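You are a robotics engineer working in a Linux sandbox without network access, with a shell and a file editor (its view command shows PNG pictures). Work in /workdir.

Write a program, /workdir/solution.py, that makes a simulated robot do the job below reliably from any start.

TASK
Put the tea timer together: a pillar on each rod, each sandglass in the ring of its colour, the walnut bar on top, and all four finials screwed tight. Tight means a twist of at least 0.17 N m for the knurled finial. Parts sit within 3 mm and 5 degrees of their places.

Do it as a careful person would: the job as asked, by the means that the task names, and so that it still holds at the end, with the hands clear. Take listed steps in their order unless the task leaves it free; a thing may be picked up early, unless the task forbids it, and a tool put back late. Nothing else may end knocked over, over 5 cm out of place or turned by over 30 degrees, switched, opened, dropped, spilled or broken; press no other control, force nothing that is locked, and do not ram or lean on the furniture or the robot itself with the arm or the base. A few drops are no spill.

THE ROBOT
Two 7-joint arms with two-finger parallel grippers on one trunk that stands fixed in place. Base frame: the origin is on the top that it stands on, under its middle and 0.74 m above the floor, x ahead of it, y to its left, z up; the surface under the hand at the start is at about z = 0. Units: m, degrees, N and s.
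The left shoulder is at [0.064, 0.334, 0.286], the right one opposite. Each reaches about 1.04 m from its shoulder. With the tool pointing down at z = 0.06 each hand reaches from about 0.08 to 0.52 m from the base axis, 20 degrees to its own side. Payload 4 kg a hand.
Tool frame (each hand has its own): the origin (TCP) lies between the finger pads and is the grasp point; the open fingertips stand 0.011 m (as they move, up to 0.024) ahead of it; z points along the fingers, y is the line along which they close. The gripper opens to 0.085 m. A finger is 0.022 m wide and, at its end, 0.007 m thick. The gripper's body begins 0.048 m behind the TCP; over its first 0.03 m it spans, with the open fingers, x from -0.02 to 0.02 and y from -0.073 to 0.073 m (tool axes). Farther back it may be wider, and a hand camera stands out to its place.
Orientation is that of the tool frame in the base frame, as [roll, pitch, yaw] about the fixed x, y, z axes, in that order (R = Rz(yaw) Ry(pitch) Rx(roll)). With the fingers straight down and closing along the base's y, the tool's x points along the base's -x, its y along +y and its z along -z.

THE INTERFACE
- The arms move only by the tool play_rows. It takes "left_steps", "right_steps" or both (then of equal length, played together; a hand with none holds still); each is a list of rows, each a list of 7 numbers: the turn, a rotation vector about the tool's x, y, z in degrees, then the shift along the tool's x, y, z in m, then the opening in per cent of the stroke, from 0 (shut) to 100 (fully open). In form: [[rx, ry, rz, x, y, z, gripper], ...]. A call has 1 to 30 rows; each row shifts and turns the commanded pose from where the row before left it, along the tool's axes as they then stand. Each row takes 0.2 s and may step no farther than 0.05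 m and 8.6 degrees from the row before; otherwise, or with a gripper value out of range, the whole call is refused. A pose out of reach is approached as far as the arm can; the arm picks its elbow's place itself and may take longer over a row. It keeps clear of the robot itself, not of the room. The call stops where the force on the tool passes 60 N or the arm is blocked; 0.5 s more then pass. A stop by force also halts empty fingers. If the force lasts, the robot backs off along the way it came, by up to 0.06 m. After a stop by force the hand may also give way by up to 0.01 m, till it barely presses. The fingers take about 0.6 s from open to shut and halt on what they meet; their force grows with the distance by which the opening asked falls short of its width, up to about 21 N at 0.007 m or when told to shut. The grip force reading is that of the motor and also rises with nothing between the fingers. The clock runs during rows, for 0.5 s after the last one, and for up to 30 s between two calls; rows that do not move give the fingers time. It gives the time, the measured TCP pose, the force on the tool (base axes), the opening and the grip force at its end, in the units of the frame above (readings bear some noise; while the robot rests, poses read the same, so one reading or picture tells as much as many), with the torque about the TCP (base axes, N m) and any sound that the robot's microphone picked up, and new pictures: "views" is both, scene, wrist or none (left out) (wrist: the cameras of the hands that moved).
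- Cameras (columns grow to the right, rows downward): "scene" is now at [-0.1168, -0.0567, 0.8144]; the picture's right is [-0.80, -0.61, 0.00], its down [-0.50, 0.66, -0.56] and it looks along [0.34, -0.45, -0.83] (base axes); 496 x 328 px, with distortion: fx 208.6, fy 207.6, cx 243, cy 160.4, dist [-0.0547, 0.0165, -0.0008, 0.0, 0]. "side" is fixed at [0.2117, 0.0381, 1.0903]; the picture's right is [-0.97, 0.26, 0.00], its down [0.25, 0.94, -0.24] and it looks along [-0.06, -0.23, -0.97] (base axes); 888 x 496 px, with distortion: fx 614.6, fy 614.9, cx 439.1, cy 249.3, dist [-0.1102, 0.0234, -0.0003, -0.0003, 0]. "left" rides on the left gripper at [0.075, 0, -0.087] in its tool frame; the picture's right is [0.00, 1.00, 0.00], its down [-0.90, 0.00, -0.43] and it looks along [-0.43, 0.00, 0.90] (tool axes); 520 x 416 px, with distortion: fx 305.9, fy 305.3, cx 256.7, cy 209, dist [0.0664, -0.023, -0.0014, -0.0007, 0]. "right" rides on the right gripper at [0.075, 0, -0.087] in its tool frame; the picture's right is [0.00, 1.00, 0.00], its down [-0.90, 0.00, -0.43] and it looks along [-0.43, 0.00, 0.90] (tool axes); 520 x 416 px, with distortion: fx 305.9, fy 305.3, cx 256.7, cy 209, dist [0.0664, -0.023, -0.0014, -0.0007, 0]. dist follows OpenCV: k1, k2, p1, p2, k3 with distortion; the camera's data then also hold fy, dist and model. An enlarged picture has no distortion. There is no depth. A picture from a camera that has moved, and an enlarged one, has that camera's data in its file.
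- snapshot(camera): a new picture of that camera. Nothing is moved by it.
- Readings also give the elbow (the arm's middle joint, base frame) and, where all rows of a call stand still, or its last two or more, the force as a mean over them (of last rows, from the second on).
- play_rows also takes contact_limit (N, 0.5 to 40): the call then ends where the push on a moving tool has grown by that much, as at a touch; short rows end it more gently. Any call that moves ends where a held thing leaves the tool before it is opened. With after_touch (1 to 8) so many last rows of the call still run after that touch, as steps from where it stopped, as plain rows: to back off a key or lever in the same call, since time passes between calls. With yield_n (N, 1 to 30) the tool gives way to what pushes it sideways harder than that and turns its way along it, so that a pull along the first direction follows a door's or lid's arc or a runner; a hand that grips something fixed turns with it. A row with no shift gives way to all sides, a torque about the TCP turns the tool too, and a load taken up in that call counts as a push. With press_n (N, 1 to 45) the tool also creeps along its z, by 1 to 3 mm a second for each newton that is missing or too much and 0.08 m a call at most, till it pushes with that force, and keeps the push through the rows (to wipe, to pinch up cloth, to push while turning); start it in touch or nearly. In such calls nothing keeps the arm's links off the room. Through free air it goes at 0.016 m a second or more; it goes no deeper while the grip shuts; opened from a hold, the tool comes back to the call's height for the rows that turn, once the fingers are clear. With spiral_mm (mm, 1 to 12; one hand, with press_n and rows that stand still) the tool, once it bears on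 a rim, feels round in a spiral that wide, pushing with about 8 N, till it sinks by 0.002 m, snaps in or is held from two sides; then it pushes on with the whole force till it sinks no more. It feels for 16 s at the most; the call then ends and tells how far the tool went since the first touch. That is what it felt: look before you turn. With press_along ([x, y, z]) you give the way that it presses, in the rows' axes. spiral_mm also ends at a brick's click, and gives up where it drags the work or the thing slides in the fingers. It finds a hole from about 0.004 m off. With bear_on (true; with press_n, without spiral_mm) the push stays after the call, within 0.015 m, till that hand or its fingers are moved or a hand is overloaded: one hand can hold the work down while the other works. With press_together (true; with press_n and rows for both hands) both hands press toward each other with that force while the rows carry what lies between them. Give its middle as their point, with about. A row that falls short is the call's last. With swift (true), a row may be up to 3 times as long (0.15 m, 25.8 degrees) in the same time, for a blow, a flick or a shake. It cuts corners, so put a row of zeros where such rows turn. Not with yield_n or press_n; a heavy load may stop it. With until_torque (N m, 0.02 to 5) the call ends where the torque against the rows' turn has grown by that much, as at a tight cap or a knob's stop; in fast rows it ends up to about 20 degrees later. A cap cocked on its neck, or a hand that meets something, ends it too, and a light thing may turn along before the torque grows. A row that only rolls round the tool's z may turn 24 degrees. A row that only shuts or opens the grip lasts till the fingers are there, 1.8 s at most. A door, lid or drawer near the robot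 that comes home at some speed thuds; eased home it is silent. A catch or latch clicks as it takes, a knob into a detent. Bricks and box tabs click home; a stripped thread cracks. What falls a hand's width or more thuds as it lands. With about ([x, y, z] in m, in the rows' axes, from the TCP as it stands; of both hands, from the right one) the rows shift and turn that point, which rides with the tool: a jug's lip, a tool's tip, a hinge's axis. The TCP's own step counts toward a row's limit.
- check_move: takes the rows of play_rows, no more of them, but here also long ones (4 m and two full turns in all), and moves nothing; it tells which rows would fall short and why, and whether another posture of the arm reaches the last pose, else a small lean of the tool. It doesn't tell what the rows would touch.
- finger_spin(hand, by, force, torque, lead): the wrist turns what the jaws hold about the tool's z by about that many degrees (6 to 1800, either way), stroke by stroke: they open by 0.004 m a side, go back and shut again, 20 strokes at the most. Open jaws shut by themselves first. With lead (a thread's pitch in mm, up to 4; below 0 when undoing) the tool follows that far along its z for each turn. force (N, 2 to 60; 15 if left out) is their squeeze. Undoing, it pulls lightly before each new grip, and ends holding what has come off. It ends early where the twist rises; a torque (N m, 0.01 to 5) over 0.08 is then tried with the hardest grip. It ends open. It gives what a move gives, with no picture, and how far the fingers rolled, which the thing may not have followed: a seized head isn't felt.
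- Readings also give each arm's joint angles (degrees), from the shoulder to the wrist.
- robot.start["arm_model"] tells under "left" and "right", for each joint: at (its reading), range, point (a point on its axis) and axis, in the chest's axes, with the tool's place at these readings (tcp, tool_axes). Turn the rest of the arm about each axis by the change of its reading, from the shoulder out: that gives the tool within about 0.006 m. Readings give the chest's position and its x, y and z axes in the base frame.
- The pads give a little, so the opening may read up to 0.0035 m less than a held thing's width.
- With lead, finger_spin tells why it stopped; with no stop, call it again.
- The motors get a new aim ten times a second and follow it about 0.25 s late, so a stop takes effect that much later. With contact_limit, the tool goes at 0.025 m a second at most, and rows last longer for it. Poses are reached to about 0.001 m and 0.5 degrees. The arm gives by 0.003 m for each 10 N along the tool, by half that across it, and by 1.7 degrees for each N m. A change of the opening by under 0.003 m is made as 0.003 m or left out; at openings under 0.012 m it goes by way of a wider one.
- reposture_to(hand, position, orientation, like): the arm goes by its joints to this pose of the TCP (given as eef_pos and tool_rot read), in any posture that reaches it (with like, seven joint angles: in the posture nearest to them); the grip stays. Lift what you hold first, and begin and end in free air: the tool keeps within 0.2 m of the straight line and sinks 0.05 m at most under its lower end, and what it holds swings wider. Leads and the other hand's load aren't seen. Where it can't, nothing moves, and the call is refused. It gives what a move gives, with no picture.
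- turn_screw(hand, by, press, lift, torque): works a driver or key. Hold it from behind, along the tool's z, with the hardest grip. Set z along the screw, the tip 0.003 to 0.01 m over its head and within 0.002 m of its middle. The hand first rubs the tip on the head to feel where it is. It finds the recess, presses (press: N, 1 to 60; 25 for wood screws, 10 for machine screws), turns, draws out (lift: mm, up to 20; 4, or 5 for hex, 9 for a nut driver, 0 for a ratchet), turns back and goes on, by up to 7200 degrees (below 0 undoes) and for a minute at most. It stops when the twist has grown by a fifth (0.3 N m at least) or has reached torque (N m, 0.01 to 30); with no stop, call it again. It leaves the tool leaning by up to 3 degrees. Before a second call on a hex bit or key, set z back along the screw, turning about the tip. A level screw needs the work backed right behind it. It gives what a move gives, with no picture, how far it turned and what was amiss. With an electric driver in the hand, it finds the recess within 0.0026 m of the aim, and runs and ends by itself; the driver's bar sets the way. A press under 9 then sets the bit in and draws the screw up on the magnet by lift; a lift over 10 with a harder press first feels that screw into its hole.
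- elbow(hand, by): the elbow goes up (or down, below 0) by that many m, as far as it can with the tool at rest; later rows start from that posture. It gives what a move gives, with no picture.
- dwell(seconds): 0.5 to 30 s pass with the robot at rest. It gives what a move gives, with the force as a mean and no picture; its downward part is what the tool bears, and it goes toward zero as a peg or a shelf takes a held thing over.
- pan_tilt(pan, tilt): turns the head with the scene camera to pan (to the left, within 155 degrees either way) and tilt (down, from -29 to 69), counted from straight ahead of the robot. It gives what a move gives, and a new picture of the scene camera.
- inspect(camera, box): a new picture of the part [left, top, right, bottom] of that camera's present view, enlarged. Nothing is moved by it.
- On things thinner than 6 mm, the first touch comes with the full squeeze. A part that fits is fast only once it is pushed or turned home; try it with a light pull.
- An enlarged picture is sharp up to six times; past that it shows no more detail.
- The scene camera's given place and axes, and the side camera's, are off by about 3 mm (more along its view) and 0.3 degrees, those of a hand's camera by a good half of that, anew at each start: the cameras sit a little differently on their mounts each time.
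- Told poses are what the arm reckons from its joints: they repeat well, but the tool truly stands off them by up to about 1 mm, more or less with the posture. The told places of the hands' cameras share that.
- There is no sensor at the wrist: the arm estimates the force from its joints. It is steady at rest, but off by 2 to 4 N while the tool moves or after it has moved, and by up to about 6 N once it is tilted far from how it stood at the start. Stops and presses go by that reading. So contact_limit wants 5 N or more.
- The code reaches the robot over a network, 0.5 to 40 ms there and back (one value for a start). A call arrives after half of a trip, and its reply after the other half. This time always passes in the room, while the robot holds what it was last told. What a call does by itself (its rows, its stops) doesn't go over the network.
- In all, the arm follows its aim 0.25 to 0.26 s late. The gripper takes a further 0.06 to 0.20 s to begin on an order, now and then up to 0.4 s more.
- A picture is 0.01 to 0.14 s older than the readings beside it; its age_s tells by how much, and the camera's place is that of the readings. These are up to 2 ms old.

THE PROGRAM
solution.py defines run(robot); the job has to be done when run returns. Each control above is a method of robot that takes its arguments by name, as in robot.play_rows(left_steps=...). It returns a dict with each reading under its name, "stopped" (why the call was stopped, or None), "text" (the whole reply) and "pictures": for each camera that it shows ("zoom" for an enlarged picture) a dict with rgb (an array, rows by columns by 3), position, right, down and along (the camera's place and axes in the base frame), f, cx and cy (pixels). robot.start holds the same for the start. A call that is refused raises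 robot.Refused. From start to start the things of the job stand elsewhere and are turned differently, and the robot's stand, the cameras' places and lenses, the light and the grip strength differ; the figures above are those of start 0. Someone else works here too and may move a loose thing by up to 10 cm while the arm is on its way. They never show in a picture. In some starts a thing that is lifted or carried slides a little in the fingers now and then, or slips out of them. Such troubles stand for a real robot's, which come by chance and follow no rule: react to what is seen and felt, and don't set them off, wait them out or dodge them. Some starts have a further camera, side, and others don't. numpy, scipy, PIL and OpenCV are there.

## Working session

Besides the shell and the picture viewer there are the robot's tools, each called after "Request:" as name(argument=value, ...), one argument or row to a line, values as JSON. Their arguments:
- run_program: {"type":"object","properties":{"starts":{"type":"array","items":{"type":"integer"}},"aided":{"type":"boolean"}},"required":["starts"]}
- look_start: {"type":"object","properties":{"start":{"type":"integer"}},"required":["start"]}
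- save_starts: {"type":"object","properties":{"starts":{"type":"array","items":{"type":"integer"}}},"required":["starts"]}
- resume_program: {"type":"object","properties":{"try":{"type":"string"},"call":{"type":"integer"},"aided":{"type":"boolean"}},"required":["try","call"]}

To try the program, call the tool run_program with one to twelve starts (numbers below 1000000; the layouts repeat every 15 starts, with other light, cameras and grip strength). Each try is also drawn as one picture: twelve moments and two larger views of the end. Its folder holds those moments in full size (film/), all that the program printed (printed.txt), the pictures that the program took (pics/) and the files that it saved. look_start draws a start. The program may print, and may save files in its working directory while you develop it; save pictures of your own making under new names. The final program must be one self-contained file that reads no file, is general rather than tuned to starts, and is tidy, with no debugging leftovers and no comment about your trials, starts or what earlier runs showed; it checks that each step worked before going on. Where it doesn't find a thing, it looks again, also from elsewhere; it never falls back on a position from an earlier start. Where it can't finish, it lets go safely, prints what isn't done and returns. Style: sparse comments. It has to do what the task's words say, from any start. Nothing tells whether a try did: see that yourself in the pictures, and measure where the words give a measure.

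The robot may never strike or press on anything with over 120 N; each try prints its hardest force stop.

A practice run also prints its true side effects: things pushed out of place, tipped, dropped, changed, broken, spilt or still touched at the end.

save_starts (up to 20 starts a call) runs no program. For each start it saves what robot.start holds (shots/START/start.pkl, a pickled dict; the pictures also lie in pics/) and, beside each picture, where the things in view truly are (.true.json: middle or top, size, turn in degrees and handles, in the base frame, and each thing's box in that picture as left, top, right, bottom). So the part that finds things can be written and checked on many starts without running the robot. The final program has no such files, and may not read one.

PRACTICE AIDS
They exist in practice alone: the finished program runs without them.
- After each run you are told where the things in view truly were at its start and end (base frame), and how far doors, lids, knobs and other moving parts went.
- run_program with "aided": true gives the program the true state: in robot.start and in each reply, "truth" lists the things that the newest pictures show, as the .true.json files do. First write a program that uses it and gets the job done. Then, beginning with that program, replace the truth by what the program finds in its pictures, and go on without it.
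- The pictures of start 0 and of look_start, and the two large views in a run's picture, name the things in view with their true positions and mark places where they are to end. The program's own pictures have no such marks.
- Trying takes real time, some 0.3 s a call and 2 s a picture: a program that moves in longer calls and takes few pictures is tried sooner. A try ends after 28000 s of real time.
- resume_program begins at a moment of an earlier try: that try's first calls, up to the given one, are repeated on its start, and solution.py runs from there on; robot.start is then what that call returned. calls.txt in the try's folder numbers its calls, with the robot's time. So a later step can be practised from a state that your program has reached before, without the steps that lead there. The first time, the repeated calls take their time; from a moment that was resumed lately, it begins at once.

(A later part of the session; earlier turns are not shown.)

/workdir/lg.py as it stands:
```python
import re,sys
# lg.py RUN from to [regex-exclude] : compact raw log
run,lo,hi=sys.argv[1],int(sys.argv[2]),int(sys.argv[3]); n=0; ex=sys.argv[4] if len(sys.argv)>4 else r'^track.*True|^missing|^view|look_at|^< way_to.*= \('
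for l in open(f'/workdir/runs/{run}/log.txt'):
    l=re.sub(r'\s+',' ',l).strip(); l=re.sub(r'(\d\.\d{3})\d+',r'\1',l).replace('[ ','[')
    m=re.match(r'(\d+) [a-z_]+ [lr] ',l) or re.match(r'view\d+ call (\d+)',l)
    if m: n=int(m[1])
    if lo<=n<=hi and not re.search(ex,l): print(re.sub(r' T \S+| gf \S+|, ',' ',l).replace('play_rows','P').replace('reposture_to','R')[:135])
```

Request:
run_program(
  starts=[150,151,152,153,154,155,156,157,158,159,161,163],
  aided=true,
)

```text
start 150: the program ran to its end; ended at 716 s after 429 calls; force stops 0; side effects: none; picture: runs/033_start150/film.png
truly, at the start (base frame, m): brass pillar middle [0.069, -0.222, 0.055], turned -41.0 degrees; brass pillar middle [0.108, -0.178, 0.055], turned -41.0 degrees; brass pillar middle [0.146, -0.135, 0.055], turned -41.0 degrees; brass pillar middle [0.184, -0.091, 0.055], turned -41.0 degrees; green sandglass middle [0.135, -0.03, 0.048], turned -67.0 degrees; yellow sandglass middle [-0.08, -0.229, 0.048], turned -60.0 degrees; red sandglass middle [0.03, -0.125, 0.048], turned -44.0 degrees; walnut top bar middle [0.482, -0.443, 0.021], turned -53.0 degrees; knurled finial middle [0.33, -0.534, 0.013], turned -64.0 degrees; knurled finial middle [0.437, -0.581, 0.013], turned -29.0 degrees; knurled finial middle [0.266, -0.465, 0.013], turned -46.0 degrees; knurled finial middle [0.306, -0.594, 0.013], turned -58.0 degrees; bar rest middle [0.482, -0.443, 0.007], turned -53.0 degrees; marble timer base middle [0.251, -0.308, 0.067], turned -45.0 degrees
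truly, at the end (base frame, m): brass pillar middle [0.314, -0.372, 0.067], turned 132.0 degrees; brass pillar middle [0.273, -0.329, 0.067], turned 48.0 degrees; brass pillar middle [0.188, -0.244, 0.067], turned 157.0 degrees; brass pillar middle [0.23, -0.287, 0.067], turned -41.0 degrees; green sandglass middle [0.209, -0.264, 0.065], turned -37.0 degrees; yellow sandglass middle [0.252, -0.307, 0.065], turned 30.0 degrees; red sandglass middle [0.293, -0.351, 0.065], turned -149.0 degrees; walnut top bar middle [0.25, -0.308, 0.116], turned -45.0 degrees; knurled finial middle [0.23, -0.286, 0.141], turned -49.0 degrees; knurled finial middle [0.314, -0.371, 0.141], turned 16.0 degrees; knurled finial middle [0.188, -0.244, 0.141], turned 22.0 degrees; knurled finial middle [0.272, -0.329, 0.141], turned -43.0 degrees; marble timer base middle [0.251, -0.308, 0.067], turned -45.0 degrees; pillar holder middle [0.127, -0.157, 0.016], turned -41.0 degrees; copper pipe middle [-0.152, 0.025, 0.108], turned -45.0 degrees; pipe holder middle [-0.152, 0.025, 0.023], turned -45.0 degrees
The tea timer is put together.
calls 429 cpu 168 
72:Trouble the pillar slipped out of the fingers; 162:jam pillar 20.4

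start 151: the program ran to its end; ended at 914 s after 474 calls; force stops 0; side effects: none; picture: runs/033_start151/film.png
truly, at the start (base frame, m): brass pillar middle [0.087, 0.185, 0.055], turned -90.0 degrees; brass pillar middle [0.145, 0.185, 0.055], turned -90.0 degrees; brass pillar middle [0.203, 0.185, 0.055], turned -90.0 degrees; brass pillar middle [0.261, 0.185, 0.055], turned -90.0 degrees; green sandglass middle [0.141, 0.377, 0.048], turned -95.0 degrees; yellow sandglass middle [0.014, 0.196, 0.048], turned -106.0 degrees; red sandglass middle [0.219, 0.341, 0.048], turned -82.0 degrees; walnut top bar middle [0.313, -0.286, 0.021], turned -92.0 degrees; knurled finial middle [-0.023, -0.102, 0.013], turned -72.0 degrees; knurled finial middle [0.01, -0.25, 0.013], turned -108.0 degrees; knurled finial middle [0.169, -0.198, 0.013], turned -84.0 degrees; knurled finial middle [0.246, -0.142, 0.013], turned -127.0 degrees; teak slat middle [0.335, 0.655, 0.021], turned -90.0 degrees; marble timer base middle [0.16, 0.005, 0.067], turned -90.0 degrees; pillar holder middle [0.174, 0.185, 0.016], turned -90.0 degrees; teak slat middle [0.26, 0.655, 0.021], turned -90.0 degrees
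truly, at the end (base frame, m): brass pillar middle [0.16, -0.085, 0.067], turned 4.0 degrees; brass pillar middle [0.161, -0.025, 0.067], turned -78.0 degrees; brass pillar middle [0.161, 0.095, 0.067], turned -85.0 degrees; brass pillar middle [0.161, 0.035, 0.067], turned -76.0 degrees; green sandglass middle [0.161, 0.066, 0.065], turned 175.0 degrees; yellow sandglass middle [0.16, 0.006, 0.065], turned 103.0 degrees; red sandglass middle [0.16, -0.055, 0.065], turned 61.0 degrees; walnut top bar middle [0.161, 0.004, 0.116], turned -90.0 degrees; knurled finial middle [0.16, 0.095, 0.141], turned -80.0 degrees; knurled finial middle [0.16, 0.035, 0.141], turned -73.0 degrees; knurled finial middle [0.16, -0.085, 0.141], turned -85.0 degrees; knurled finial middle [0.16, -0.025, 0.141], turned -157.0 degrees; marble timer base middle [0.16, 0.005, 0.067], turned -90.0 degrees; pillar holder middle [0.174, 0.185, 0.016], turned -90.0 degrees; bar rest middle [0.313, -0.286, 0.007], turned -92.0 degrees
The tea timer is put together.
calls 471 cpu 290 
134:gauge pillar True [-0.4  0.1  2.5] [ 0. -0. -0.]; 365:Blocked reposture_to was refused: it found no way there; nothing moved; 367:Blocked reposture_to was refused: it found no way there; nothing moved; 369:Blocked reposture_to was refused: it found no way there; nothing moved; 382:Trouble the finial slipped out of the fingers; 414:gauge finial False [0. 0. 0.] [0. 0. 0.]; 414:Trouble the finial does not sit in the fingers as it should; 415:Trouble the finial slipped out of the fingers

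start 152: the program ran to its end; ended at 604 s after 387 calls; force stops 0; side effects: none; picture: runs/033_start152/film.png
truly, at the start (base frame, m): brass pillar middle [0.078, -0.186, 0.055], turned -42.0 degrees; brass pillar middle [0.117, -0.143, 0.055], turned -42.0 degrees; brass pillar middle [0.156, -0.1, 0.055], turned -42.0 degrees; brass pillar middle [0.195, -0.057, 0.055], turned -42.0 degrees; green sandglass middle [0.129, 0.037, 0.048], turned -17.0 degrees; yellow sandglass middle [-0.009, -0.278, 0.048], turned -16.0 degrees; red sandglass middle [0.067, -0.062, 0.048], turned -56.0 degrees; walnut top bar middle [0.48, -0.426, 0.021], turned -62.0 degrees; knurled finial middle [0.297, -0.477, 0.013], turned -77.0 degrees; knurled finial middle [0.458, -0.562, 0.013], turned -45.0 degrees; knurled finial middle [0.331, -0.539, 0.013], turned -20.0 degrees; knurled finial middle [0.262, -0.518, 0.013], turned -46.0 degrees; bar rest middle [0.48, -0.426, 0.007], turned -62.0 degrees; marble timer base middle [0.251, -0.308, 0.067], turned -45.0 degrees
truly, at the end (base frame, m): brass pillar middle [0.188, -0.244, 0.067], turned -102.0 degrees; brass pillar middle [0.231, -0.286, 0.067], turned -42.0 degrees; brass pillar middle [0.273, -0.329, 0.067], turned -110.0 degrees; brass pillar middle [0.316, -0.371, 0.067], turned -125.0 degrees; green sandglass middle [0.209, -0.266, 0.065], turned -18.0 degrees; yellow sandglass middle [0.252, -0.307, 0.065], turned 135.0 degrees; red sandglass middle [0.294, -0.35, 0.065], turned 166.0 degrees; walnut top bar middle [0.252, -0.308, 0.116], turned -45.0 degrees; knurled finial middle [0.23, -0.286, 0.141], turned -40.0 degrees; knurled finial middle [0.315, -0.371, 0.141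], turned -8.0 degrees; knurled finial middle [0.273, -0.329, 0.141], turned 17.0 degrees; knurled finial middle [0.188, -0.244, 0.141], turned 23.0 degrees; marble timer base middle [0.252, -0.308, 0.067], turned -45.0 degrees; pillar holder middle [0.136, -0.122, 0.016], turned -42.0 degrees; bar rest middle [0.481, -0.426, 0.007], turned -62.0 degrees; copper pipe middle [-0.152, 0.025, 0.108], turned -45.0 degrees
The tea timer is put together.
calls 387 cpu 123 
206:gauge red sandglass True [-2.5  0.1  1.4] [ 0. -2.  0.]; 263:gauge walnut bar True [ 0.9 -0.   5.5] [ 0. -1. -0.]; 352:jam finial 2.7

start 153: the program ran to its end; ended at 582 s after 361 calls; force stops 0; side effects: none; picture: runs/033_start153/film.png
truly, at the start (base frame, m): brass pillar middle [0.064, -0.192, 0.055], turned -50.0 degrees; brass pillar middle [0.109, -0.155, 0.055], turned -50.0 degrees; brass pillar middle [0.153, -0.118, 0.055], turned -50.0 degrees; brass pillar middle [0.198, -0.081, 0.055], turned -50.0 degrees; green sandglass middle [0.172, 0.019, 0.048], turned -40.0 degrees; yellow sandglass middle [0.002, -0.155, 0.048], turned -61.0 degrees; red sandglass middle [0.066, -0.094, 0.048], turned -24.0 degrees; walnut top bar middle [0.514, -0.344, 0.021], turned -81.0 degrees; knurled finial middle [0.225, -0.519, 0.013], turned -56.0 degrees; knurled finial middle [0.316, -0.63, 0.013], turned -78.0 degrees; knurled finial middle [0.312, -0.464, 0.013], turned -44.0 degrees; knurled finial middle [0.396, -0.529, 0.013], turned -37.0 degrees; bar rest middle [0.514, -0.344, 0.007], turned -81.0 degrees; marble timer base middle [0.251, -0.308, 0.067], turned -45.0 degrees
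truly, at the end (base frame, m): brass pillar middle [0.187, -0.244, 0.067], turned -125.0 degrees; brass pillar middle [0.229, -0.286, 0.067], turned 18.0 degrees; brass pillar middle [0.272, -0.329, 0.067], turned -117.0 degrees; brass pillar middle [0.314, -0.37, 0.067], turned -103.0 degrees; green sandglass middle [0.209, -0.265, 0.065], turned -8.0 degrees; yellow sandglass middle [0.251, -0.308, 0.065], turned -16.0 degrees; red sandglass middle [0.294, -0.35, 0.065], turned -144.0 degrees; walnut top bar middle [0.251, -0.307, 0.116], turned -45.0 degrees; knurled finial middle [0.188, -0.244, 0.141], turned 49.0 degrees; knurled finial middle [0.315, -0.371, 0.141], turned -55.0 degrees; knurled finial middle [0.272, -0.329, 0.141], turned -44.0 degrees; knurled finial middle [0.23, -0.286, 0.141], turned -29.0 degrees; marble timer base middle [0.251, -0.307, 0.067], turned -45.0 degrees; pillar holder middle [0.131, -0.136, 0.016], turned -50.0 degrees; bar rest middle [0.514, -0.344, 0.007], turned -81.0 degrees
The tea timer is put together.
calls 361 cpu 123

start 154: the program ran to its end; ended at 625 s after 391 calls; force stops 0; side effects: none; picture: runs/033_start154/film.png
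truly, at the start (base frame, m): brass pillar middle [0.078, -0.148, 0.055], turned -46.0 degrees; brass pillar middle [0.119, -0.107, 0.055], turned -46.0 degrees; brass pillar middle [0.161, -0.067, 0.055], turned -46.0 degrees; brass pillar middle [0.202, -0.026, 0.055], turned -46.0 degrees; green sandglass middle [0.099, 0.002, 0.048], turned -61.0 degrees; yellow sandglass middle [-0.022, -0.198, 0.048], turned -59.0 degrees; red sandglass middle [0.05, -0.221, 0.048], turned -17.0 degrees; walnut top bar middle [0.468, -0.348, 0.021], turned -62.0 degrees; knurled finial middle [0.221, -0.54, 0.013], turned -38.0 degrees; knurled finial middle [0.47, -0.547, 0.013], turned -54.0 degrees; knurled finial middle [0.363, -0.464, 0.013], turned -34.0 degrees; knurled finial middle [0.322, -0.556, 0.013], turned -70.0 degrees; bar rest middle [0.468, -0.348, 0.007], turned -62.0 degrees; marble timer base middle [0.251, -0.308, 0.067], turned -45.0 degrees
truly, at the end (base frame, m): brass pillar middle [0.188, -0.244, 0.067], turned 97.0 degrees; brass pillar middle [0.272, -0.329, 0.067], turned -121.0 degrees; brass pillar middle [0.231, -0.286, 0.067], turned -46.0 degrees; brass pillar middle [0.315, -0.371, 0.067], turned -113.0 degrees; green sandglass middle [0.21, -0.265, 0.065], turned -92.0 degrees; yellow sandglass middle [0.252, -0.307, 0.065], turned 8.0 degrees; red sandglass middle [0.294, -0.351, 0.065], turned -159.0 degrees; walnut top bar middle [0.252, -0.307, 0.116], turned -45.0 degrees; knurled finial middle [0.188, -0.244, 0.141], turned 45.0 degrees; knurled finial middle [0.315, -0.371, 0.141], turned -17.0 degrees; knurled finial middle [0.273, -0.329, 0.141], turned -64.0 degrees; knurled finial middle [0.23, -0.287, 0.141], turned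 -17.0 degrees; marble timer base middle [0.251, -0.308, 0.067], turned -45.0 degrees; pillar holder middle [0.14, -0.087, 0.016], turned -46.0 degrees; bar rest middle [0.468, -0.348, 0.007], turned -62.0 degrees
The tea timer is put together.
calls 391 cpu 130

start 155: the program ran to its end; ended at 670 s after 385 calls; force stops 0; side effects: none; picture: runs/033_start155/film.png
truly, at the start (base frame, m): brass pillar middle [0.136, -0.147, 0.055], turned -48.0 degrees; brass pillar middle [0.179, -0.108, 0.055], turned -48.0 degrees; brass pillar middle [0.222, -0.069, 0.055], turned -48.0 degrees; brass pillar middle [0.265, -0.03, 0.055], turned -48.0 degrees; green sandglass middle [0.043, -0.142, 0.048], turned -55.0 degrees; yellow sandglass middle [0.084, -0.219, 0.048], turned -61.0 degrees; red sandglass middle [0.093, -0.071, 0.048], turned -17.0 degrees; walnut top bar middle [0.524, -0.337, 0.021], turned -62.0 degrees; knurled finial middle [0.325, -0.543, 0.013], turned -53.0 degrees; knurled finial middle [0.396, -0.578, 0.013], turned -16.0 degrees; knurled finial middle [0.347, -0.468, 0.013], turned -9.0 degrees; knurled finial middle [0.441, -0.456, 0.013], turned -29.0 degrees; bar rest middle [0.524, -0.337, 0.007], turned -62.0 degrees; marble timer base middle [0.251, -0.308, 0.067], turned -45.0 degrees
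truly, at the end (base frame, m): brass pillar middle [0.23, -0.287, 0.067], turned -41.0 degrees; brass pillar middle [0.272, -0.328, 0.067], turned -108.0 degrees; brass pillar middle [0.188, -0.244, 0.067], turned 27.0 degrees; brass pillar middle [0.315, -0.37, 0.067], turned -175.0 degrees; green sandglass middle [0.209, -0.265, 0.065], turned 27.0 degrees; yellow sandglass middle [0.251, -0.308, 0.065], turned 14.0 degrees; red sandglass middle [0.293, -0.351, 0.065], turned -142.0 degrees; walnut top bar middle [0.252, -0.307, 0.116], turned -45.0 degrees; knurled finial middle [0.272, -0.329, 0.141], turned -20.0 degrees; knurled finial middle [0.315, -0.371, 0.141], turned 37.0 degrees; knurled finial middle [0.188, -0.244, 0.141], turned 43.0 degrees; knurled finial middle [0.23, -0.286, 0.141], turned 1.0 degrees; marble timer base middle [0.251, -0.307, 0.067], turned -45.0 degrees; pillar holder middle [0.2, -0.088, 0.016], turned -48.0 degrees; bar rest middle [0.523, -0.337, 0.007], turned -62.0 degrees; copper pipe middle [-0.152, 0.025, 0.108], turned -45.0 degrees
The tea timer is put together.
calls 385 cpu 152 
47:gauge pillar True [-15.5  -1.6  28.8] [  1. -14.  -0.]; 63:gauge pillar True [29.8 -0.2 -1.7] [-0. 19.  0.]; 63:jam pillar 39.0; 66:gauge pillar True [ 7.3  0.9 -3. ] [-0.  4.  0.]; 199:gauge red sandglass True [0.3 0.2 3.7] [-0. -0.  0.]; 208:gauge red sandglass True [-2.6 -0.4  1.1] [ 0. -2. -0.]; 275:gauge walnut bar True [ 0.5 -0.3  5.7] [-0. -2. -0.]

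start 156: the program ran to its end; ended at 723 s after 411 calls; force stops 0; side effects: none; picture: runs/033_start156/film.png
truly, at the start (base frame, m): brass pillar middle [0.083, -0.186, 0.055], turned -41.0 degrees; brass pillar middle [0.121, -0.143, 0.055], turned -41.0 degrees; brass pillar middle [0.16, -0.099, 0.055], turned -41.0 degrees; brass pillar middle [0.198, -0.056, 0.055], turned -41.0 degrees; green sandglass middle [0.101, -0.027, 0.048], turned -38.0 degrees; yellow sandglass middle [-0.094, -0.178, 0.048], turned -79.0 degrees; red sandglass middle [0.033, -0.084, 0.048], turned -18.0 degrees; walnut top bar middle [0.525, -0.371, 0.021], turned -55.0 degrees; knurled finial middle [0.281, -0.563, 0.013], turned -80.0 degrees; knurled finial middle [0.245, -0.524, 0.013], turned -54.0 degrees; knurled finial middle [0.275, -0.467, 0.013], turned -76.0 degrees; knurled finial middle [0.406, -0.435, 0.013], turned -77.0 degrees; bar rest middle [0.525, -0.371, 0.007], turned -55.0 degrees; pillar holder middle [0.141, -0.121, 0.016], turned -41.0 degrees; marble timer base middle [0.251, -0.308, 0.067], turned -45.0 degrees
truly, at the end (base frame, m): brass pillar middle [0.273, -0.329, 0.067], turned 41.0 degrees; brass pillar middle [0.187, -0.245, 0.067], turned 33.0 degrees; brass pillar middle [0.23, -0.287, 0.067], turned -41.0 degrees; brass pillar middle [0.315, -0.37, 0.067], turned -101.0 degrees; green sandglass middle [0.209, -0.266, 0.065], turned -68.0 degrees; yellow sandglass middle [0.252, -0.308, 0.065], turned 26.0 degrees; red sandglass middle [0.293, -0.349, 0.065], turned -123.0 degrees; walnut top bar middle [0.251, -0.308, 0.116], turned -44.0 degrees; knurled finial middle [0.272, -0.329, 0.141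], turned -35.0 degrees; knurled finial middle [0.23, -0.287, 0.141], turned 6.0 degrees; knurled finial middle [0.187, -0.244, 0.141], turned -16.0 degrees; knurled finial middle [0.315, -0.371, 0.141], turned -47.0 degrees; marble timer base middle [0.251, -0.308, 0.067], turned -45.0 degrees; pillar holder middle [0.141, -0.121, 0.016], turned -42.0 degrees; copper pipe middle [-0.152, 0.025, 0.108], turned -45.0 degrees; bar rest middle [0.525, -0.371, 0.007], turned -55.0 degrees
The tea timer is put together.
calls 411 cpu 173 
192:gauge green sandglass True [-2.6 -0.7  0.4] [ 0. -2. -0.]; 373:jam finial 3.3

start 157: the program ran to its end; ended at 679 s after 377 calls; force stops 0; side effects: none; picture: runs/033_start157/film.png
truly, at the start (base frame, m): brass pillar middle [0.12, -0.192, 0.055], turned -27.0 degrees; brass pillar middle [0.146, -0.14, 0.055], turned -27.0 degrees; brass pillar middle [0.173, -0.089, 0.055], turned -27.0 degrees; brass pillar middle [0.199, -0.037, 0.055], turned -27.0 degrees; green sandglass middle [0.086, 0.021, 0.048], turned -12.0 degrees; yellow sandglass middle [-0.02, -0.21, 0.048], turned -17.0 degrees; red sandglass middle [0.029, -0.091, 0.048], turned -73.0 degrees; walnut top bar middle [0.502, -0.33, 0.021], turned -8.0 degrees; knurled finial middle [0.194, -0.483, 0.013], turned -62.0 degrees; knurled finial middle [0.303, -0.598, 0.013], turned -60.0 degrees; knurled finial middle [0.365, -0.45, 0.013], turned -19.0 degrees; knurled finial middle [0.252, -0.545, 0.013], turned -50.0 degrees; bar rest middle [0.502, -0.33, 0.007], turned -8.0 degrees; pillar holder middle [0.16, -0.115, 0.016], turned -27.0 degrees
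truly, at the end (base frame, m): brass pillar middle [0.188, -0.244, 0.067], turned -65.0 degrees; brass pillar middle [0.272, -0.329, 0.067], turned -95.0 degrees; brass pillar middle [0.231, -0.286, 0.067], turned -27.0 degrees; brass pillar middle [0.314, -0.371, 0.067], turned -87.0 degrees; green sandglass middle [0.209, -0.266, 0.065], turned -57.0 degrees; yellow sandglass middle [0.251, -0.308, 0.065], turned 44.0 degrees; red sandglass middle [0.294, -0.349, 0.065], turned 115.0 degrees; walnut top bar middle [0.251, -0.307, 0.116], turned -45.0 degrees; knurled finial middle [0.188, -0.244, 0.141], turned 13.0 degrees; knurled finial middle [0.272, -0.329, 0.141], turned -15.0 degrees; knurled finial middle [0.23, -0.286, 0.141], turned 19.0 degrees; knurled finial middle [0.315, -0.371, 0.141], turned 10.0 degrees; marble timer base middle [0.251, -0.307, 0.067], turned -45.0 degrees; pillar holder middle [0.159, -0.114, 0.016], turned -27.0 degrees; copper pipe middle [-0.152, 0.025, 0.108], turned -45.0 degrees; bar rest middle [0.502, -0.33, 0.007], turned -8.0 degrees
The tea timer is put together.
calls 377 cpu 157 
214:gauge red sandglass False [0. 0. 0.] [0. 0. 0.]

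start 158: the program ran to its end; ended at 607 s after 368 calls; force stops 0; side effects: none; picture: runs/033_start158/film.png
truly, at the start (base frame, m): brass pillar middle [0.078, 0.195, 0.055], turned -91.0 degrees; brass pillar middle [0.136, 0.193, 0.055], turned -91.0 degrees; brass pillar middle [0.194, 0.192, 0.055], turned -91.0 degrees; brass pillar middle [0.252, 0.19, 0.055], turned -91.0 degrees; green sandglass middle [0.335, 0.291, 0.048], turned -72.0 degrees; yellow sandglass middle [-0.009, 0.286, 0.048], turned -104.0 degrees; red sandglass middle [0.175, 0.334, 0.048], turned -107.0 degrees; walnut top bar middle [0.236, -0.26, 0.021], turned -88.0 degrees; knurled finial middle [-0.027, -0.114, 0.013], turned -96.0 degrees; knurled finial middle [0.007, -0.196, 0.013], turned -117.0 degrees; knurled finial middle [0.084, -0.163, 0.013], turned -54.0 degrees; knurled finial middle [0.132, -0.167, 0.013], turned -81.0 degrees; copper pipe middle [0.11, 0.525, 0.108], turned -90.0 degrees; teak slat middle [0.335, 0.655, 0.021], turned -90.0 degrees; teak slat middle [0.26, 0.655, 0.021], turned -90.0 degrees; marble timer base middle [0.16, 0.005, 0.067], turned -90.0 degrees
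truly, at the end (base frame, m): brass pillar middle [0.16, -0.086, 0.067], turned 29.0 degrees; brass pillar middle [0.161, 0.095, 0.067], turned 6.0 degrees; brass pillar middle [0.161, -0.025, 0.067], turned -69.0 degrees; brass pillar middle [0.16, 0.035, 0.067], turned -84.0 degrees; green sandglass middle [0.161, 0.065, 0.065], turned -147.0 degrees; yellow sandglass middle [0.16, 0.006, 0.065], turned -29.0 degrees; red sandglass middle [0.16, -0.055, 0.065], turned 5.0 degrees; walnut top bar middle [0.16, 0.004, 0.116], turned -90.0 degrees; knurled finial middle [0.16, 0.035, 0.141], turned -134.0 degrees; knurled finial middle [0.16, -0.085, 0.141], turned -64.0 degrees; knurled finial middle [0.16, -0.025, 0.141], turned -122.0 degrees; knurled finial middle [0.16, 0.095, 0.141], turned -81.0 degrees; marble timer base middle [0.16, 0.005, 0.067], turned -90.0 degrees; bar rest middle [0.237, -0.26, 0.007], turned -88.0 degrees; pillar holder middle [0.165, 0.193, 0.016], turned -91.0 degrees
The tea timer is put together.
calls 368 cpu 141 
222:gauge yellow sandglass True [-2.5  0.2  2.3] [-0. -1.  0.]; 300:jam finial 3.2

start 159: the program ran to its end; ended at 658 s after 380 calls; force stops 0; side effects: none; picture: runs/033_start159/film.png
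truly, at the start (base frame, m): brass pillar middle [0.06, 0.16, 0.055], turned -94.0 degrees; brass pillar middle [0.118, 0.155, 0.055], turned -94.0 degrees; brass pillar middle [0.176, 0.151, 0.055], turned -94.0 degrees; brass pillar middle [0.234, 0.146, 0.055], turned -94.0 degrees; green sandglass middle [0.308, 0.173, 0.048], turned -63.0 degrees; yellow sandglass middle [0.035, 0.248, 0.048], turned -118.0 degrees; red sandglass middle [0.194, 0.269, 0.048], turned -64.0 degrees; walnut top bar middle [0.292, -0.303, 0.021], turned -88.0 degrees; knurled finial middle [0.065, -0.189, 0.013], turned -88.0 degrees; knurled finial middle [0.02, -0.259, 0.013], turned -101.0 degrees; knurled finial middle [0.124, -0.265, 0.013], turned -54.0 degrees; knurled finial middle [0.068, -0.254, 0.013], turned -76.0 degrees; bar rest middle [0.292, -0.303, 0.007], turned -88.0 degrees; teak slat middle [0.335, 0.555, 0.021], turned -90.0 degrees; teak slat middle [0.26, 0.555, 0.021], turned -90.0 degrees; slat rest middle [0.26, 0.555, 0.007], turned -90.0 degrees
truly, at the end (base frame, m): brass pillar middle [0.16, -0.066, 0.067], turned -64.0 degrees; brass pillar middle [0.16, -0.005, 0.067], turned -80.0 degrees; brass pillar middle [0.161, -0.124, 0.067], turned -117.0 degrees; brass pillar middle [0.161, -0.185, 0.067], turned -110.0 degrees; green sandglass middle [0.161, -0.035, 0.065], turned -116.0 degrees; yellow sandglass middle [0.161, -0.095, 0.065], turned 77.0 degrees; red sandglass middle [0.16, -0.156, 0.065], turned 18.0 degrees; walnut top bar middle [0.161, -0.096, 0.116], turned -90.0 degrees; knurled finial middle [0.16, -0.065, 0.141], turned 40.0 degrees; knurled finial middle [0.16, -0.005, 0.141], turned 41.0 degrees; knurled finial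 middle [0.16, -0.185, 0.141], turned -46.0 degrees; knurled finial middle [0.16, -0.125, 0.141], turned 157.0 degrees; marble timer base middle [0.16, -0.095, 0.067], turned -90.0 degrees; pillar holder middle [0.147, 0.153, 0.016], turned -94.0 degrees; bar rest middle [0.293, -0.303, 0.007], turned -88.0 degrees
The tea timer is put together.
calls 380 cpu 151 
222:gauge yellow sandglass False [0. 0. 0.] [0. 0. 0.]

start 161: the program ran to its end; ended at 637 s after 374 calls; force stops 0; side effects: none; picture: runs/033_start161/film.png
truly, at the start (base frame, m): brass pillar middle [0.079, 0.191, 0.055], turned -89.0 degrees; brass pillar middle [0.137, 0.192, 0.055], turned -89.0 degrees; brass pillar middle [0.195, 0.193, 0.055], turned -89.0 degrees; brass pillar middle [0.253, 0.194, 0.055], turned -89.0 degrees; green sandglass middle [0.314, 0.26, 0.048], turned -91.0 degrees; yellow sandglass middle [0.187, 0.328, 0.048], turned -73.0 degrees; red sandglass middle [0.242, 0.283, 0.048], turned -91.0 degrees; walnut top bar middle [0.276, -0.225, 0.021], turned -104.0 degrees; knurled finial middle [0.02, -0.116, 0.013], turned -61.0 degrees; knurled finial middle [0.048, -0.186, 0.013], turned -63.0 degrees; knurled finial middle [0.152, -0.165, 0.013], turned -114.0 degrees; knurled finial middle [0.17, -0.313, 0.013], turned -76.0 degrees; teak slat middle [0.335, 0.655, 0.021], turned -90.0 degrees; marble timer base middle [0.16, 0.005, 0.067], turned -90.0 degrees; teak slat middle [0.26, 0.655, 0.021], turned -90.0 degrees; slat rest middle [0.26, 0.655, 0.007], turned -90.0 degrees
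truly, at the end (base frame, m): brass pillar middle [0.16, -0.086, 0.067], turned 23.0 degrees; brass pillar middle [0.161, -0.026, 0.067], turned 1.0 degrees; brass pillar middle [0.16, 0.095, 0.067], turned -82.0 degrees; brass pillar middle [0.161, 0.035, 0.067], turned -82.0 degrees; green sandglass middle [0.16, 0.065, 0.065], turned -76.0 degrees; yellow sandglass middle [0.16, 0.005, 0.065], turned 39.0 degrees; red sandglass middle [0.16, -0.055, 0.065], turned -84.0 degrees; walnut top bar middle [0.16, 0.004, 0.116], turned -90.0 degrees; knurled finial middle [0.16, -0.025, 0.141], turned -68.0 degrees; knurled finial middle [0.16, 0.035, 0.141], turned 50.0 degrees; knurled finial middle [0.16, -0.085, 0.141], turned -107.0 degrees; knurled finial middle [0.16, 0.095, 0.141], turned 179.0 degrees; marble timer base middle [0.16, 0.005, 0.067], turned -90.0 degrees; pillar holder middle [0.166, 0.193, 0.016], turned -89.0 degrees; bar rest middle [0.276, -0.225, 0.007], turned -104.0 degrees; copper pipe middle [0.11, 0.525, 0.108], turned -90.0 degrees
The tea timer is put together.
calls 374 cpu 162

start 163: the program ran to its end; ended at 580 s after 365 calls; force stops 0; side effects: none; picture: runs/033_start163/film.png
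truly, at the start (base frame, m): brass pillar middle [0.049, 0.179, 0.055], turned -93.0 degrees; brass pillar middle [0.107, 0.176, 0.055], turned -93.0 degrees; brass pillar middle [0.165, 0.173, 0.055], turned -93.0 degrees; brass pillar middle [0.223, 0.171, 0.055], turned -93.0 degrees; green sandglass middle [0.221, 0.288, 0.048], turned -86.0 degrees; yellow sandglass middle [0.147, 0.255, 0.048], turned -53.0 degrees; red sandglass middle [0.209, 0.353, 0.048], turned -77.0 degrees; walnut top bar middle [0.192, -0.272, 0.021], turned -87.0 degrees; knurled finial middle [-0.013, -0.166, 0.013], turned -71.0 degrees; knurled finial middle [0.067, -0.24, 0.013], turned -113.0 degrees; knurled finial middle [-0.014, -0.101, 0.013], turned -97.0 degrees; knurled finial middle [0.115, -0.259, 0.013], turned -96.0 degrees; teak slat middle [0.335, 0.655, 0.021], turned -90.0 degrees; copper pipe middle [0.11, 0.525, 0.108], turned -90.0 degrees; marble timer base middle [0.16, 0.005, 0.067], turned -90.0 degrees; teak slat middle [0.26, 0.655, 0.021], turned -90.0 degrees
truly, at the end (base frame, m): brass pillar middle [0.16, -0.086, 0.067], turned 117.0 degrees; brass pillar middle [0.16, 0.095, 0.067], turned -63.0 degrees; brass pillar middle [0.16, 0.035, 0.067], turned -78.0 degrees; brass pillar middle [0.16, -0.025, 0.067], turned -92.0 degrees; green sandglass middle [0.16, 0.064, 0.065], turned -56.0 degrees; yellow sandglass middle [0.161, 0.005, 0.065], turned 67.0 degrees; red sandglass middle [0.16, -0.055, 0.065], turned -174.0 degrees; walnut top bar middle [0.16, 0.004, 0.116], turned -90.0 degrees; knurled finial middle [0.16, 0.035, 0.141], turned 11.0 degrees; knurled finial middle [0.16, -0.025, 0.141], turned 120.0 degrees; knurled finial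 middle [0.16, 0.095, 0.141], turned -89.0 degrees; knurled finial middle [0.16, -0.085, 0.141], turned 174.0 degrees; marble timer base middle [0.16, 0.005, 0.067], turned -90.0 degrees; bar rest middle [0.192, -0.272, 0.007], turned -87.0 degrees; pillar holder middle [0.136, 0.175, 0.016], turned -93.0 degrees
The tea timer is put together.
calls 365 cpu 139 
160:gauge green sandglass True [-2.7  0.5  0.9] [-0. -2. -0.]; 297:jam finial 3.6; 304:jam finial 2.7; 305:spiral
```

```bash
cd /workdir && python3 lg.py 033_start151 355 440 '^track.*True|^missing|^view|look_at|^< way_to.*= \(|^[0-9]+ R|park' | cut -c1-150 | head -70; echo ------; python3 lg.py 033_start155 40 75 | grep -E "gauge|jam|lowered" | cut -c1-150; echo -----; python3 lg.py 033_start150 152 170 | cut -c1-150
```

```text
gauge finial True sc 0.79/0.83 foot [2.4 -0.6 27.8] d [-0.5 -0.6 0.4] rot [-0. -0. 0.] true [0.16 0.094 0.152] tilt 0 yaw -80.0 err [0.
356 P l 714.8 [0.161 0.092 0.165] [180.0 10.6 -74.7] F [1.2 0.0 -1.4]  gap 0.024  {'contact_limit': 12.0}
357 P l 716.3 [0.160 0.093 0.155] [179.9 10.7 -74.6] F [0.3 2.7 -0.7]  gap 0.024  {'contact_limit': 6.0} ["stopped in row 5 (left hand)
gauge finial True sc 0.82/0.74 foot [2.7 -0. 27.5] d [0.3 0.5 -0.3] rot [0.2 0.7 -0. ] true [0.16 0.095 0.141] tilt 0 yaw -80.0 err [0.
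lowered -8.729e-05 finial [-0.6 0.9 -0.1]
359 P l 718.0 [0.161 0.092 0.155] [179.8 10.3 -75.1] F [-0.4 0.7 -1.5]  gap 0.036 
360 P l 719.3 [0.160 0.092 0.186] [179.9 10.2 -75.2] F [-0.5 -0.6 -1.7]  gap 0.036 
> confirm((slot(finial,-0.09)) view118)
> choose((<finial [0.010 -0.249 -0. ] tilt 0.0 yaw 0.0 sc 0.82/1.00>) (slot(finial,-0.03)))
< choose = (<finial [0.010 -0.249 -0. ] tilt 0.0 yaw 0.0 sc 0.82/1.00> plan(left,cost 6.1,lean 10) slot(finial,-0.03) None) [1.4s]
> take(<finial [0.010 -0.249 -0. ] tilt 0.0 yaw 0.0 sc 0.82/1.00> plan(left,cost 6.1,lean 10))
362 P l 721.8 [0.160 0.092 0.186] [179.8 10.3 -75.1] F [-0.4 -0.5 -1.8]  gap 0.036 
> approach(left stop([0.009 -0.248 0.027],cost 4.3))
363 R r 723.5 [0.328 -0.175 0.342] [-179.8 0.0 30.3] F [-1.4 -0.3 -0.9]  gap 0.040  [50.2 -0.6 20.5 100.6 0.1 80.0 0.6]
364 R l 726.4 [0.154 -0.000 0.216] [179.2 2.3 -120.7] F [-0.4 -0.5 -0.7]  gap 0.036  [72.3 12.6 -2.8 110.2 1.9 59.4 44.6]
365 R l 729.7 [0.014 -0.188 0.181] [-177.6 6.1 160.5] F [-0.1 -1.0 0.1]  gap 0.036  [95.8 32.5 -3.8 86.6 9.0 57.7 96.1]
REFUSED R {'hand': 'left' 'position': [0.009 -0.247 0.185] 'orientation': [180.0 10.000 120.000] 'like': [98.314 36.748 0.0 78.228 7.34
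< approach raised Blocked('R was refused: it found no way there; nothing moved')
EVENT Blocked R was refused: it found no way there; nothing moved
< take raised Blocked('R was refused: it found no way there; nothing moved')
> recover(R was refused: it found no way there; nothing moved)
> let_go()
> choose((<finial [0.010 -0.249 -0. ] tilt 0.0 yaw 0.0 sc 0.82/1.00>) (slot(finial,-0.03)))
< choose = (<finial [0.010 -0.249 -0. ] tilt 0.0 yaw 0.0 sc 0.82/1.00> plan(left,cost 6.6,lean 10) slot(finial,-0.03) None) [1.5s]
> take(<finial [0.010 -0.249 -0. ] tilt 0.0 yaw 0.0 sc 0.82/1.00> plan(left,cost 6.6,lean 10))
366 P l 732.0 [0.014 -0.188 0.181] [-177.5 6.1 160.6] F [-0.1 -1.0 0.3]  gap 0.036 
> approach(left stop([0.009 -0.247 0.027],cost 4.9))
367 R r 733.7 [0.328 -0.175 0.342] [-179.8 0.0 30.3] F [-1.4 -0.4 -0.7]  gap 0.040  [50.2 -0.6 20.5 100.6 0.1 80.0 0.6]
REFUSED R {'hand': 'left' 'position': [0.009 -0.247 0.185] 'orientation': [180.0 10.000 112.499] 'like': [97.668 36.233 0.0 79.196 6.03
< approach raised Blocked('R was refused: it found no way there; nothing moved')
EVENT Blocked R was refused: it found no way there; nothing moved
< take raised Blocked('R was refused: it found no way there; nothing moved')
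> recover(R was refused: it found no way there; nothing moved)
> let_go()
> choose((<finial [0.010 -0.249 -0. ] tilt 0.0 yaw 0.0 sc 0.82/1.00>) (slot(finial,-0.03)))
< choose = (<finial [0.010 -0.249 -0. ] tilt 0.0 yaw 0.0 sc 0.82/1.00> plan(left,cost 6.7,lean 10) slot(finial,-0.03) None) [1.2s]
> take(<finial [0.010 -0.249 -0. ] tilt 0.0 yaw 0.0 sc 0.82/1.00> plan(left,cost 6.7,lean 10))
368 P l 735.6 [0.014 -0.188 0.181] [-177.5 6.1 160.6] F [-0.1 -1.1 0.3]  gap 0.036 
> approach(left stop([0.009 -0.248 0.027],cost 5.0))
369 R r 737.4 [0.328 -0.175 0.342] [-179.8 0.0 30.3] F [-1.4 -0.5 -0.6]  gap 0.040  [50.2 -0.6 20.5 100.6 0.1 80.0 0.6]
REFUSED R {'hand': 'left' 'position': [0.009 -0.247 0.185] 'orientation': [180.0 10.000 127.500] 'like': [98.885 37.369 0.0 77.055 8.44
< approach raised Blocked('R was refused: it found no way there; nothing moved')
EVENT Blocked R was refused: it found no way there; nothing moved
< take raised Blocked('R was refused: it found no way there; nothing moved')
> recover(R was refused: it found no way there; nothing moved)
> let_go()
> choose((<finial [0.010 -0.249 -0. ] tilt 0.0 yaw 0.0 sc 0.82/1.00>) (slot(finial,-0.03)))
< choose = (<finial [0.010 -0.249 -0. ] tilt 0.0 yaw 0.0 sc 0.82/1.00> plan(right,cost 7.2,lean 40) slot(finial,-0.03) None) [1.5s]
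> take(<finial [0.010 -0.249 -0. ] tilt 0.0 yaw 0.0 sc 0.82/1.00> plan(right,cost 7.2,lean 40))
370 P r 740.2 [0.328 -0.175 0.342] [-179.8 0.0 29.8] F [-0.4 -0.1 -0.9]  gap 0.037 
> approach(right stop([0.013 -0.241 0.027],cost 3.3))
371 R l 746.1 [0.212 0.019 0.248] [177.9 10.1 -64.2] F [-0.9 0.0 0.2]  gap 0.036  [64.0 16.2 2.4 99.7 -2.4 74.4 3.1]
372 R l 748.1 [0.328 0.177 0.342] [179.8 0.1 -29.9] F [0.6 -1.4 0.2]  gap 0.036  [42.1 -0.4 12.8 100.5 -0.1 80.0 0.6]
373 R l 751.3 [0.127 0.080 0.365] [180.0 0.0 -122.8] F [-0.6 -1.0 -0.5]  gap 0.036  [74.3 -7.5 -0.3 102.6 0.0 84.9 48.3]
374 R l 754.4 [-0.043 0.152 0.382] [-179.9 -0.1 143.7] F [0.8 -0.4 -1.6]  gap 0.036  [116.6 -15.0 -2.0 105.0 -0.6 89.9 97.8]
375 R r 756.9 [0.012 -0.241 0.185] [-180.0 40.1 75.0] F [-0.9 -0.8 -0.8]  gap 0.037  [85.5 16.3 -4.2 132.2 -8.9 70.8 -9.0]
378 P r 762.6 [0.011 -0.240 0.061] [-180.0 40.1 74.9] F [0.1 0.3 -1.6]  gap 0.037  {'contact_limit': 12.0}
380 P r 764.6 [0.012 -0.241 0.026] [-180.0 40.1 75.0] F [0.7 -0.2 -1.2]  gap 0.037  {'contact_limit': 8.0}
381 P r 765.8 [0.012 -0.241 0.026] [-180.0 40.1 75.0] F [1.1 -0.2 -1.4]  gap 0.024 
382 P r 767.0 [0.012 -0.241 0.089] [-179.9 39.8 75.0] F [0.8 0.0 -1.0]  gap 0.0  ['stopped in row 5 (right hand): the held thing left t
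< take raised Trouble('the finial slipped out of the fingers')
EVENT Trouble the finial slipped out of the fingers
> recover(the finial slipped out of the fingers)
> let_go()
383 P r 767.9 [0.012 -0.241 0.09] [-179.9 39.8 75.0] F [0.3 -0.2 -1.4]  gap 0.012 
384 P r 772.1 [0.012 -0.241 0.182] [-179.9 39.8 75.0] F [0.6 -0.1 -2.1]  gap 0.012  {'contact_limit': 15.0}
> let_go()
> search()
> rummage([-0.002 -0.242 0.013 ] 4)
398 R r 788.1 [0.038 -0.173 0.194] [179.9 20.2 59.9] F [0.0 -0.1 -2.0]  gap 0.012  [82.6 3.6 0.0 130.9 -8.4 64.5 -17.8]
------
gauge pillar True sc 0.60/0.75 foot [0.4 0.2 78.5] d [0.2 0.2 0.1] rot [-0.1 0. -0. ] true [0.265 -0.031 0.2] tilt 0 yaw -48.0 err [0.2
gauge pillar True sc 0.45/0.96 foot [-15.2 -1.5 107.3] d [-15.5 -1.6 28.8] rot [1.2 -13.5 -0.1] true [0.321 -0.369 0.177] tilt 6 yaw -1
EVENT gauge pillar True [-15.5 -1.6 28.8] [1. -14. -0.]
gauge pillar True sc 0.39/0.93 foot [-13.8 -0.5 107.7] d [1.3 1. 0.3] rot [-0.4 1. -0.1] true [0.319 -0.381 0.208] tilt 10 yaw -173.0 e
gauge pillar True sc 0.38/0.94 foot [-14. -0.5 107.4] d [-0.2 -0.1 -0.2] rot [-0.1 -0.2 -0. ] true [0.319 -0.38 0.19] tilt 10 yaw -174.
gauge pillar True sc 0.57/0.60 foot [15.8 -0.7 105.7] d [29.8 -0.2 -1.7] rot [-0.2 18.9 0.1] true [0.318 -0.39 0.115] tilt 22 yaw -174.
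EVENT gauge pillar True [29.8 -0.2 -1.7] [-0. 19. 0.]
lowered 0.039 pillar [-2.1 5.2 39. ]
EVENT jam pillar 39.0
gauge pillar True sc 0.54/0.95 foot [23. 0.2 102.7] d [7.3 0.9 -3. ] rot [-0.3 4.1 0.1] true [0.314 -0.375 0.184] tilt 4 yaw -175.0 err
EVENT gauge pillar True [7.3 0.9 -3. ] [-0. 4. 0.]
gauge pillar True sc 0.43/0.77 foot [23.1 0.6 102.4] d [0.1 0.4 -0.3] rot [-0.3 -0.2 0.1] true [0.315 -0.371 0.067] tilt 0 yaw -175.0 e
lowered -0.000 pillar [-0.5 0.8 -0.3]
-----
152 P l 319.7 [0.273 -0.330 0.219] [179.7 -10.1 -75.0] F [0.4 -0.3 -0.5]  gap 0.016  {'contact_limit': 12.0}
gauge pillar True sc 0.57/0.77 foot [-13.9 -0. 79.3] d [0. -0.1 -0.1] rot [0. -0.1 0. ] true [0.273 -0.33 0.182] tilt 0 yaw 49.0 err [0
155 P l 322.1 [0.272 -0.329 0.217] [179.7 -10.1 -75.0] F [-1.4 0.5 0.5]  gap 0.016  {'contact_limit': 12.0}
156 P l 322.8 [0.274 -0.329 0.217] [179.7 -10.1 -75.0] F [-1.5 0.0 -0.1]  gap 0.016 
157 P l 323.5 [0.272 -0.329 0.217] [179.7 -10.1 -75.0] F [-0.4 0.4 -0.3]  gap 0.016 
158 P l 324.2 [0.272 -0.329 0.217] [179.7 -10.1 -75.0] F [-0.4 0.4 -0.3]  gap 0.016 
159 P l 330.7 [0.272 -0.329 0.136] [179.7 -10.0 -75.0] F [-0.6 0.5 -0.8]  gap 0.016  {'contact_limit': 6.0} ["stopped in row 30 (left h
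160 P l 331.9 [0.272 -0.329 0.132] [179.7 -10.0 -75.0] F [0.1 0.3 -2.0]  gap 0.016  {'contact_limit': 6.0} ["stopped in row 4 (left han
161 P l 333.2 [0.272 -0.329 0.125] [179.7 -10.0 -75.0] F [-1.0 0.1 -1.1]  gap 0.016  {'contact_limit': 6.0} ["stopped in row 4 (left ha
gauge pillar True sc 0.58/0.72 foot [-13.8 0.3 79.6] d [0.1 0.4 0.3] rot [-0.2 0.1 -0. ] true [0.272 -0.33 0.089] tilt 0 yaw 49.0 err [
lowered 0.020 pillar [-0.6 0. 20.4]
EVENT jam pillar 20.4
163 P l 338.8 [0.272 -0.329 0.220] [-179.9 -9.7 -75.0] F [0.2 -1.4 -2.8]  gap 0.016  {'contact_limit': 12.0}
gauge pillar True sc 0.56/0.84 foot [-14. 0.6 79.7] d [-0.2 0.2 0.1] rot [-0.1 -0.2 -0. ] true [0.272 -0.33 0.183] tilt 1 yaw 49.0 err 
166 P l 341.4 [0.272 -0.329 0.217] [-179.9 -9.7 -75.0] F [-0.8 -1.9 -2.7]  gap 0.016  {'contact_limit': 12.0}
167 P l 342.1 [0.272 -0.329 0.217] [-179.9 -9.7 -75.0] F [-0.9 -1.9 -2.6]  gap 0.016 
168 P l 342.8 [0.272 -0.329 0.218] [-179.9 -9.7 -75.0] F [-0.8 -1.6 -2.6]  gap 0.016 
169 P l 349.3 [0.273 -0.329 0.13] [-179.9 -9.6 -75.0] F [-0.4 -0.2 0.9]  gap 0.016  {'contact_limit': 6.0}
170 P l 351.8 [0.273 -0.329 0.103] [-179.9 -9.7 -75.0] F [-2.0 0.6 3.7]  gap 0.016  {'contact_limit': 6.0}
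```

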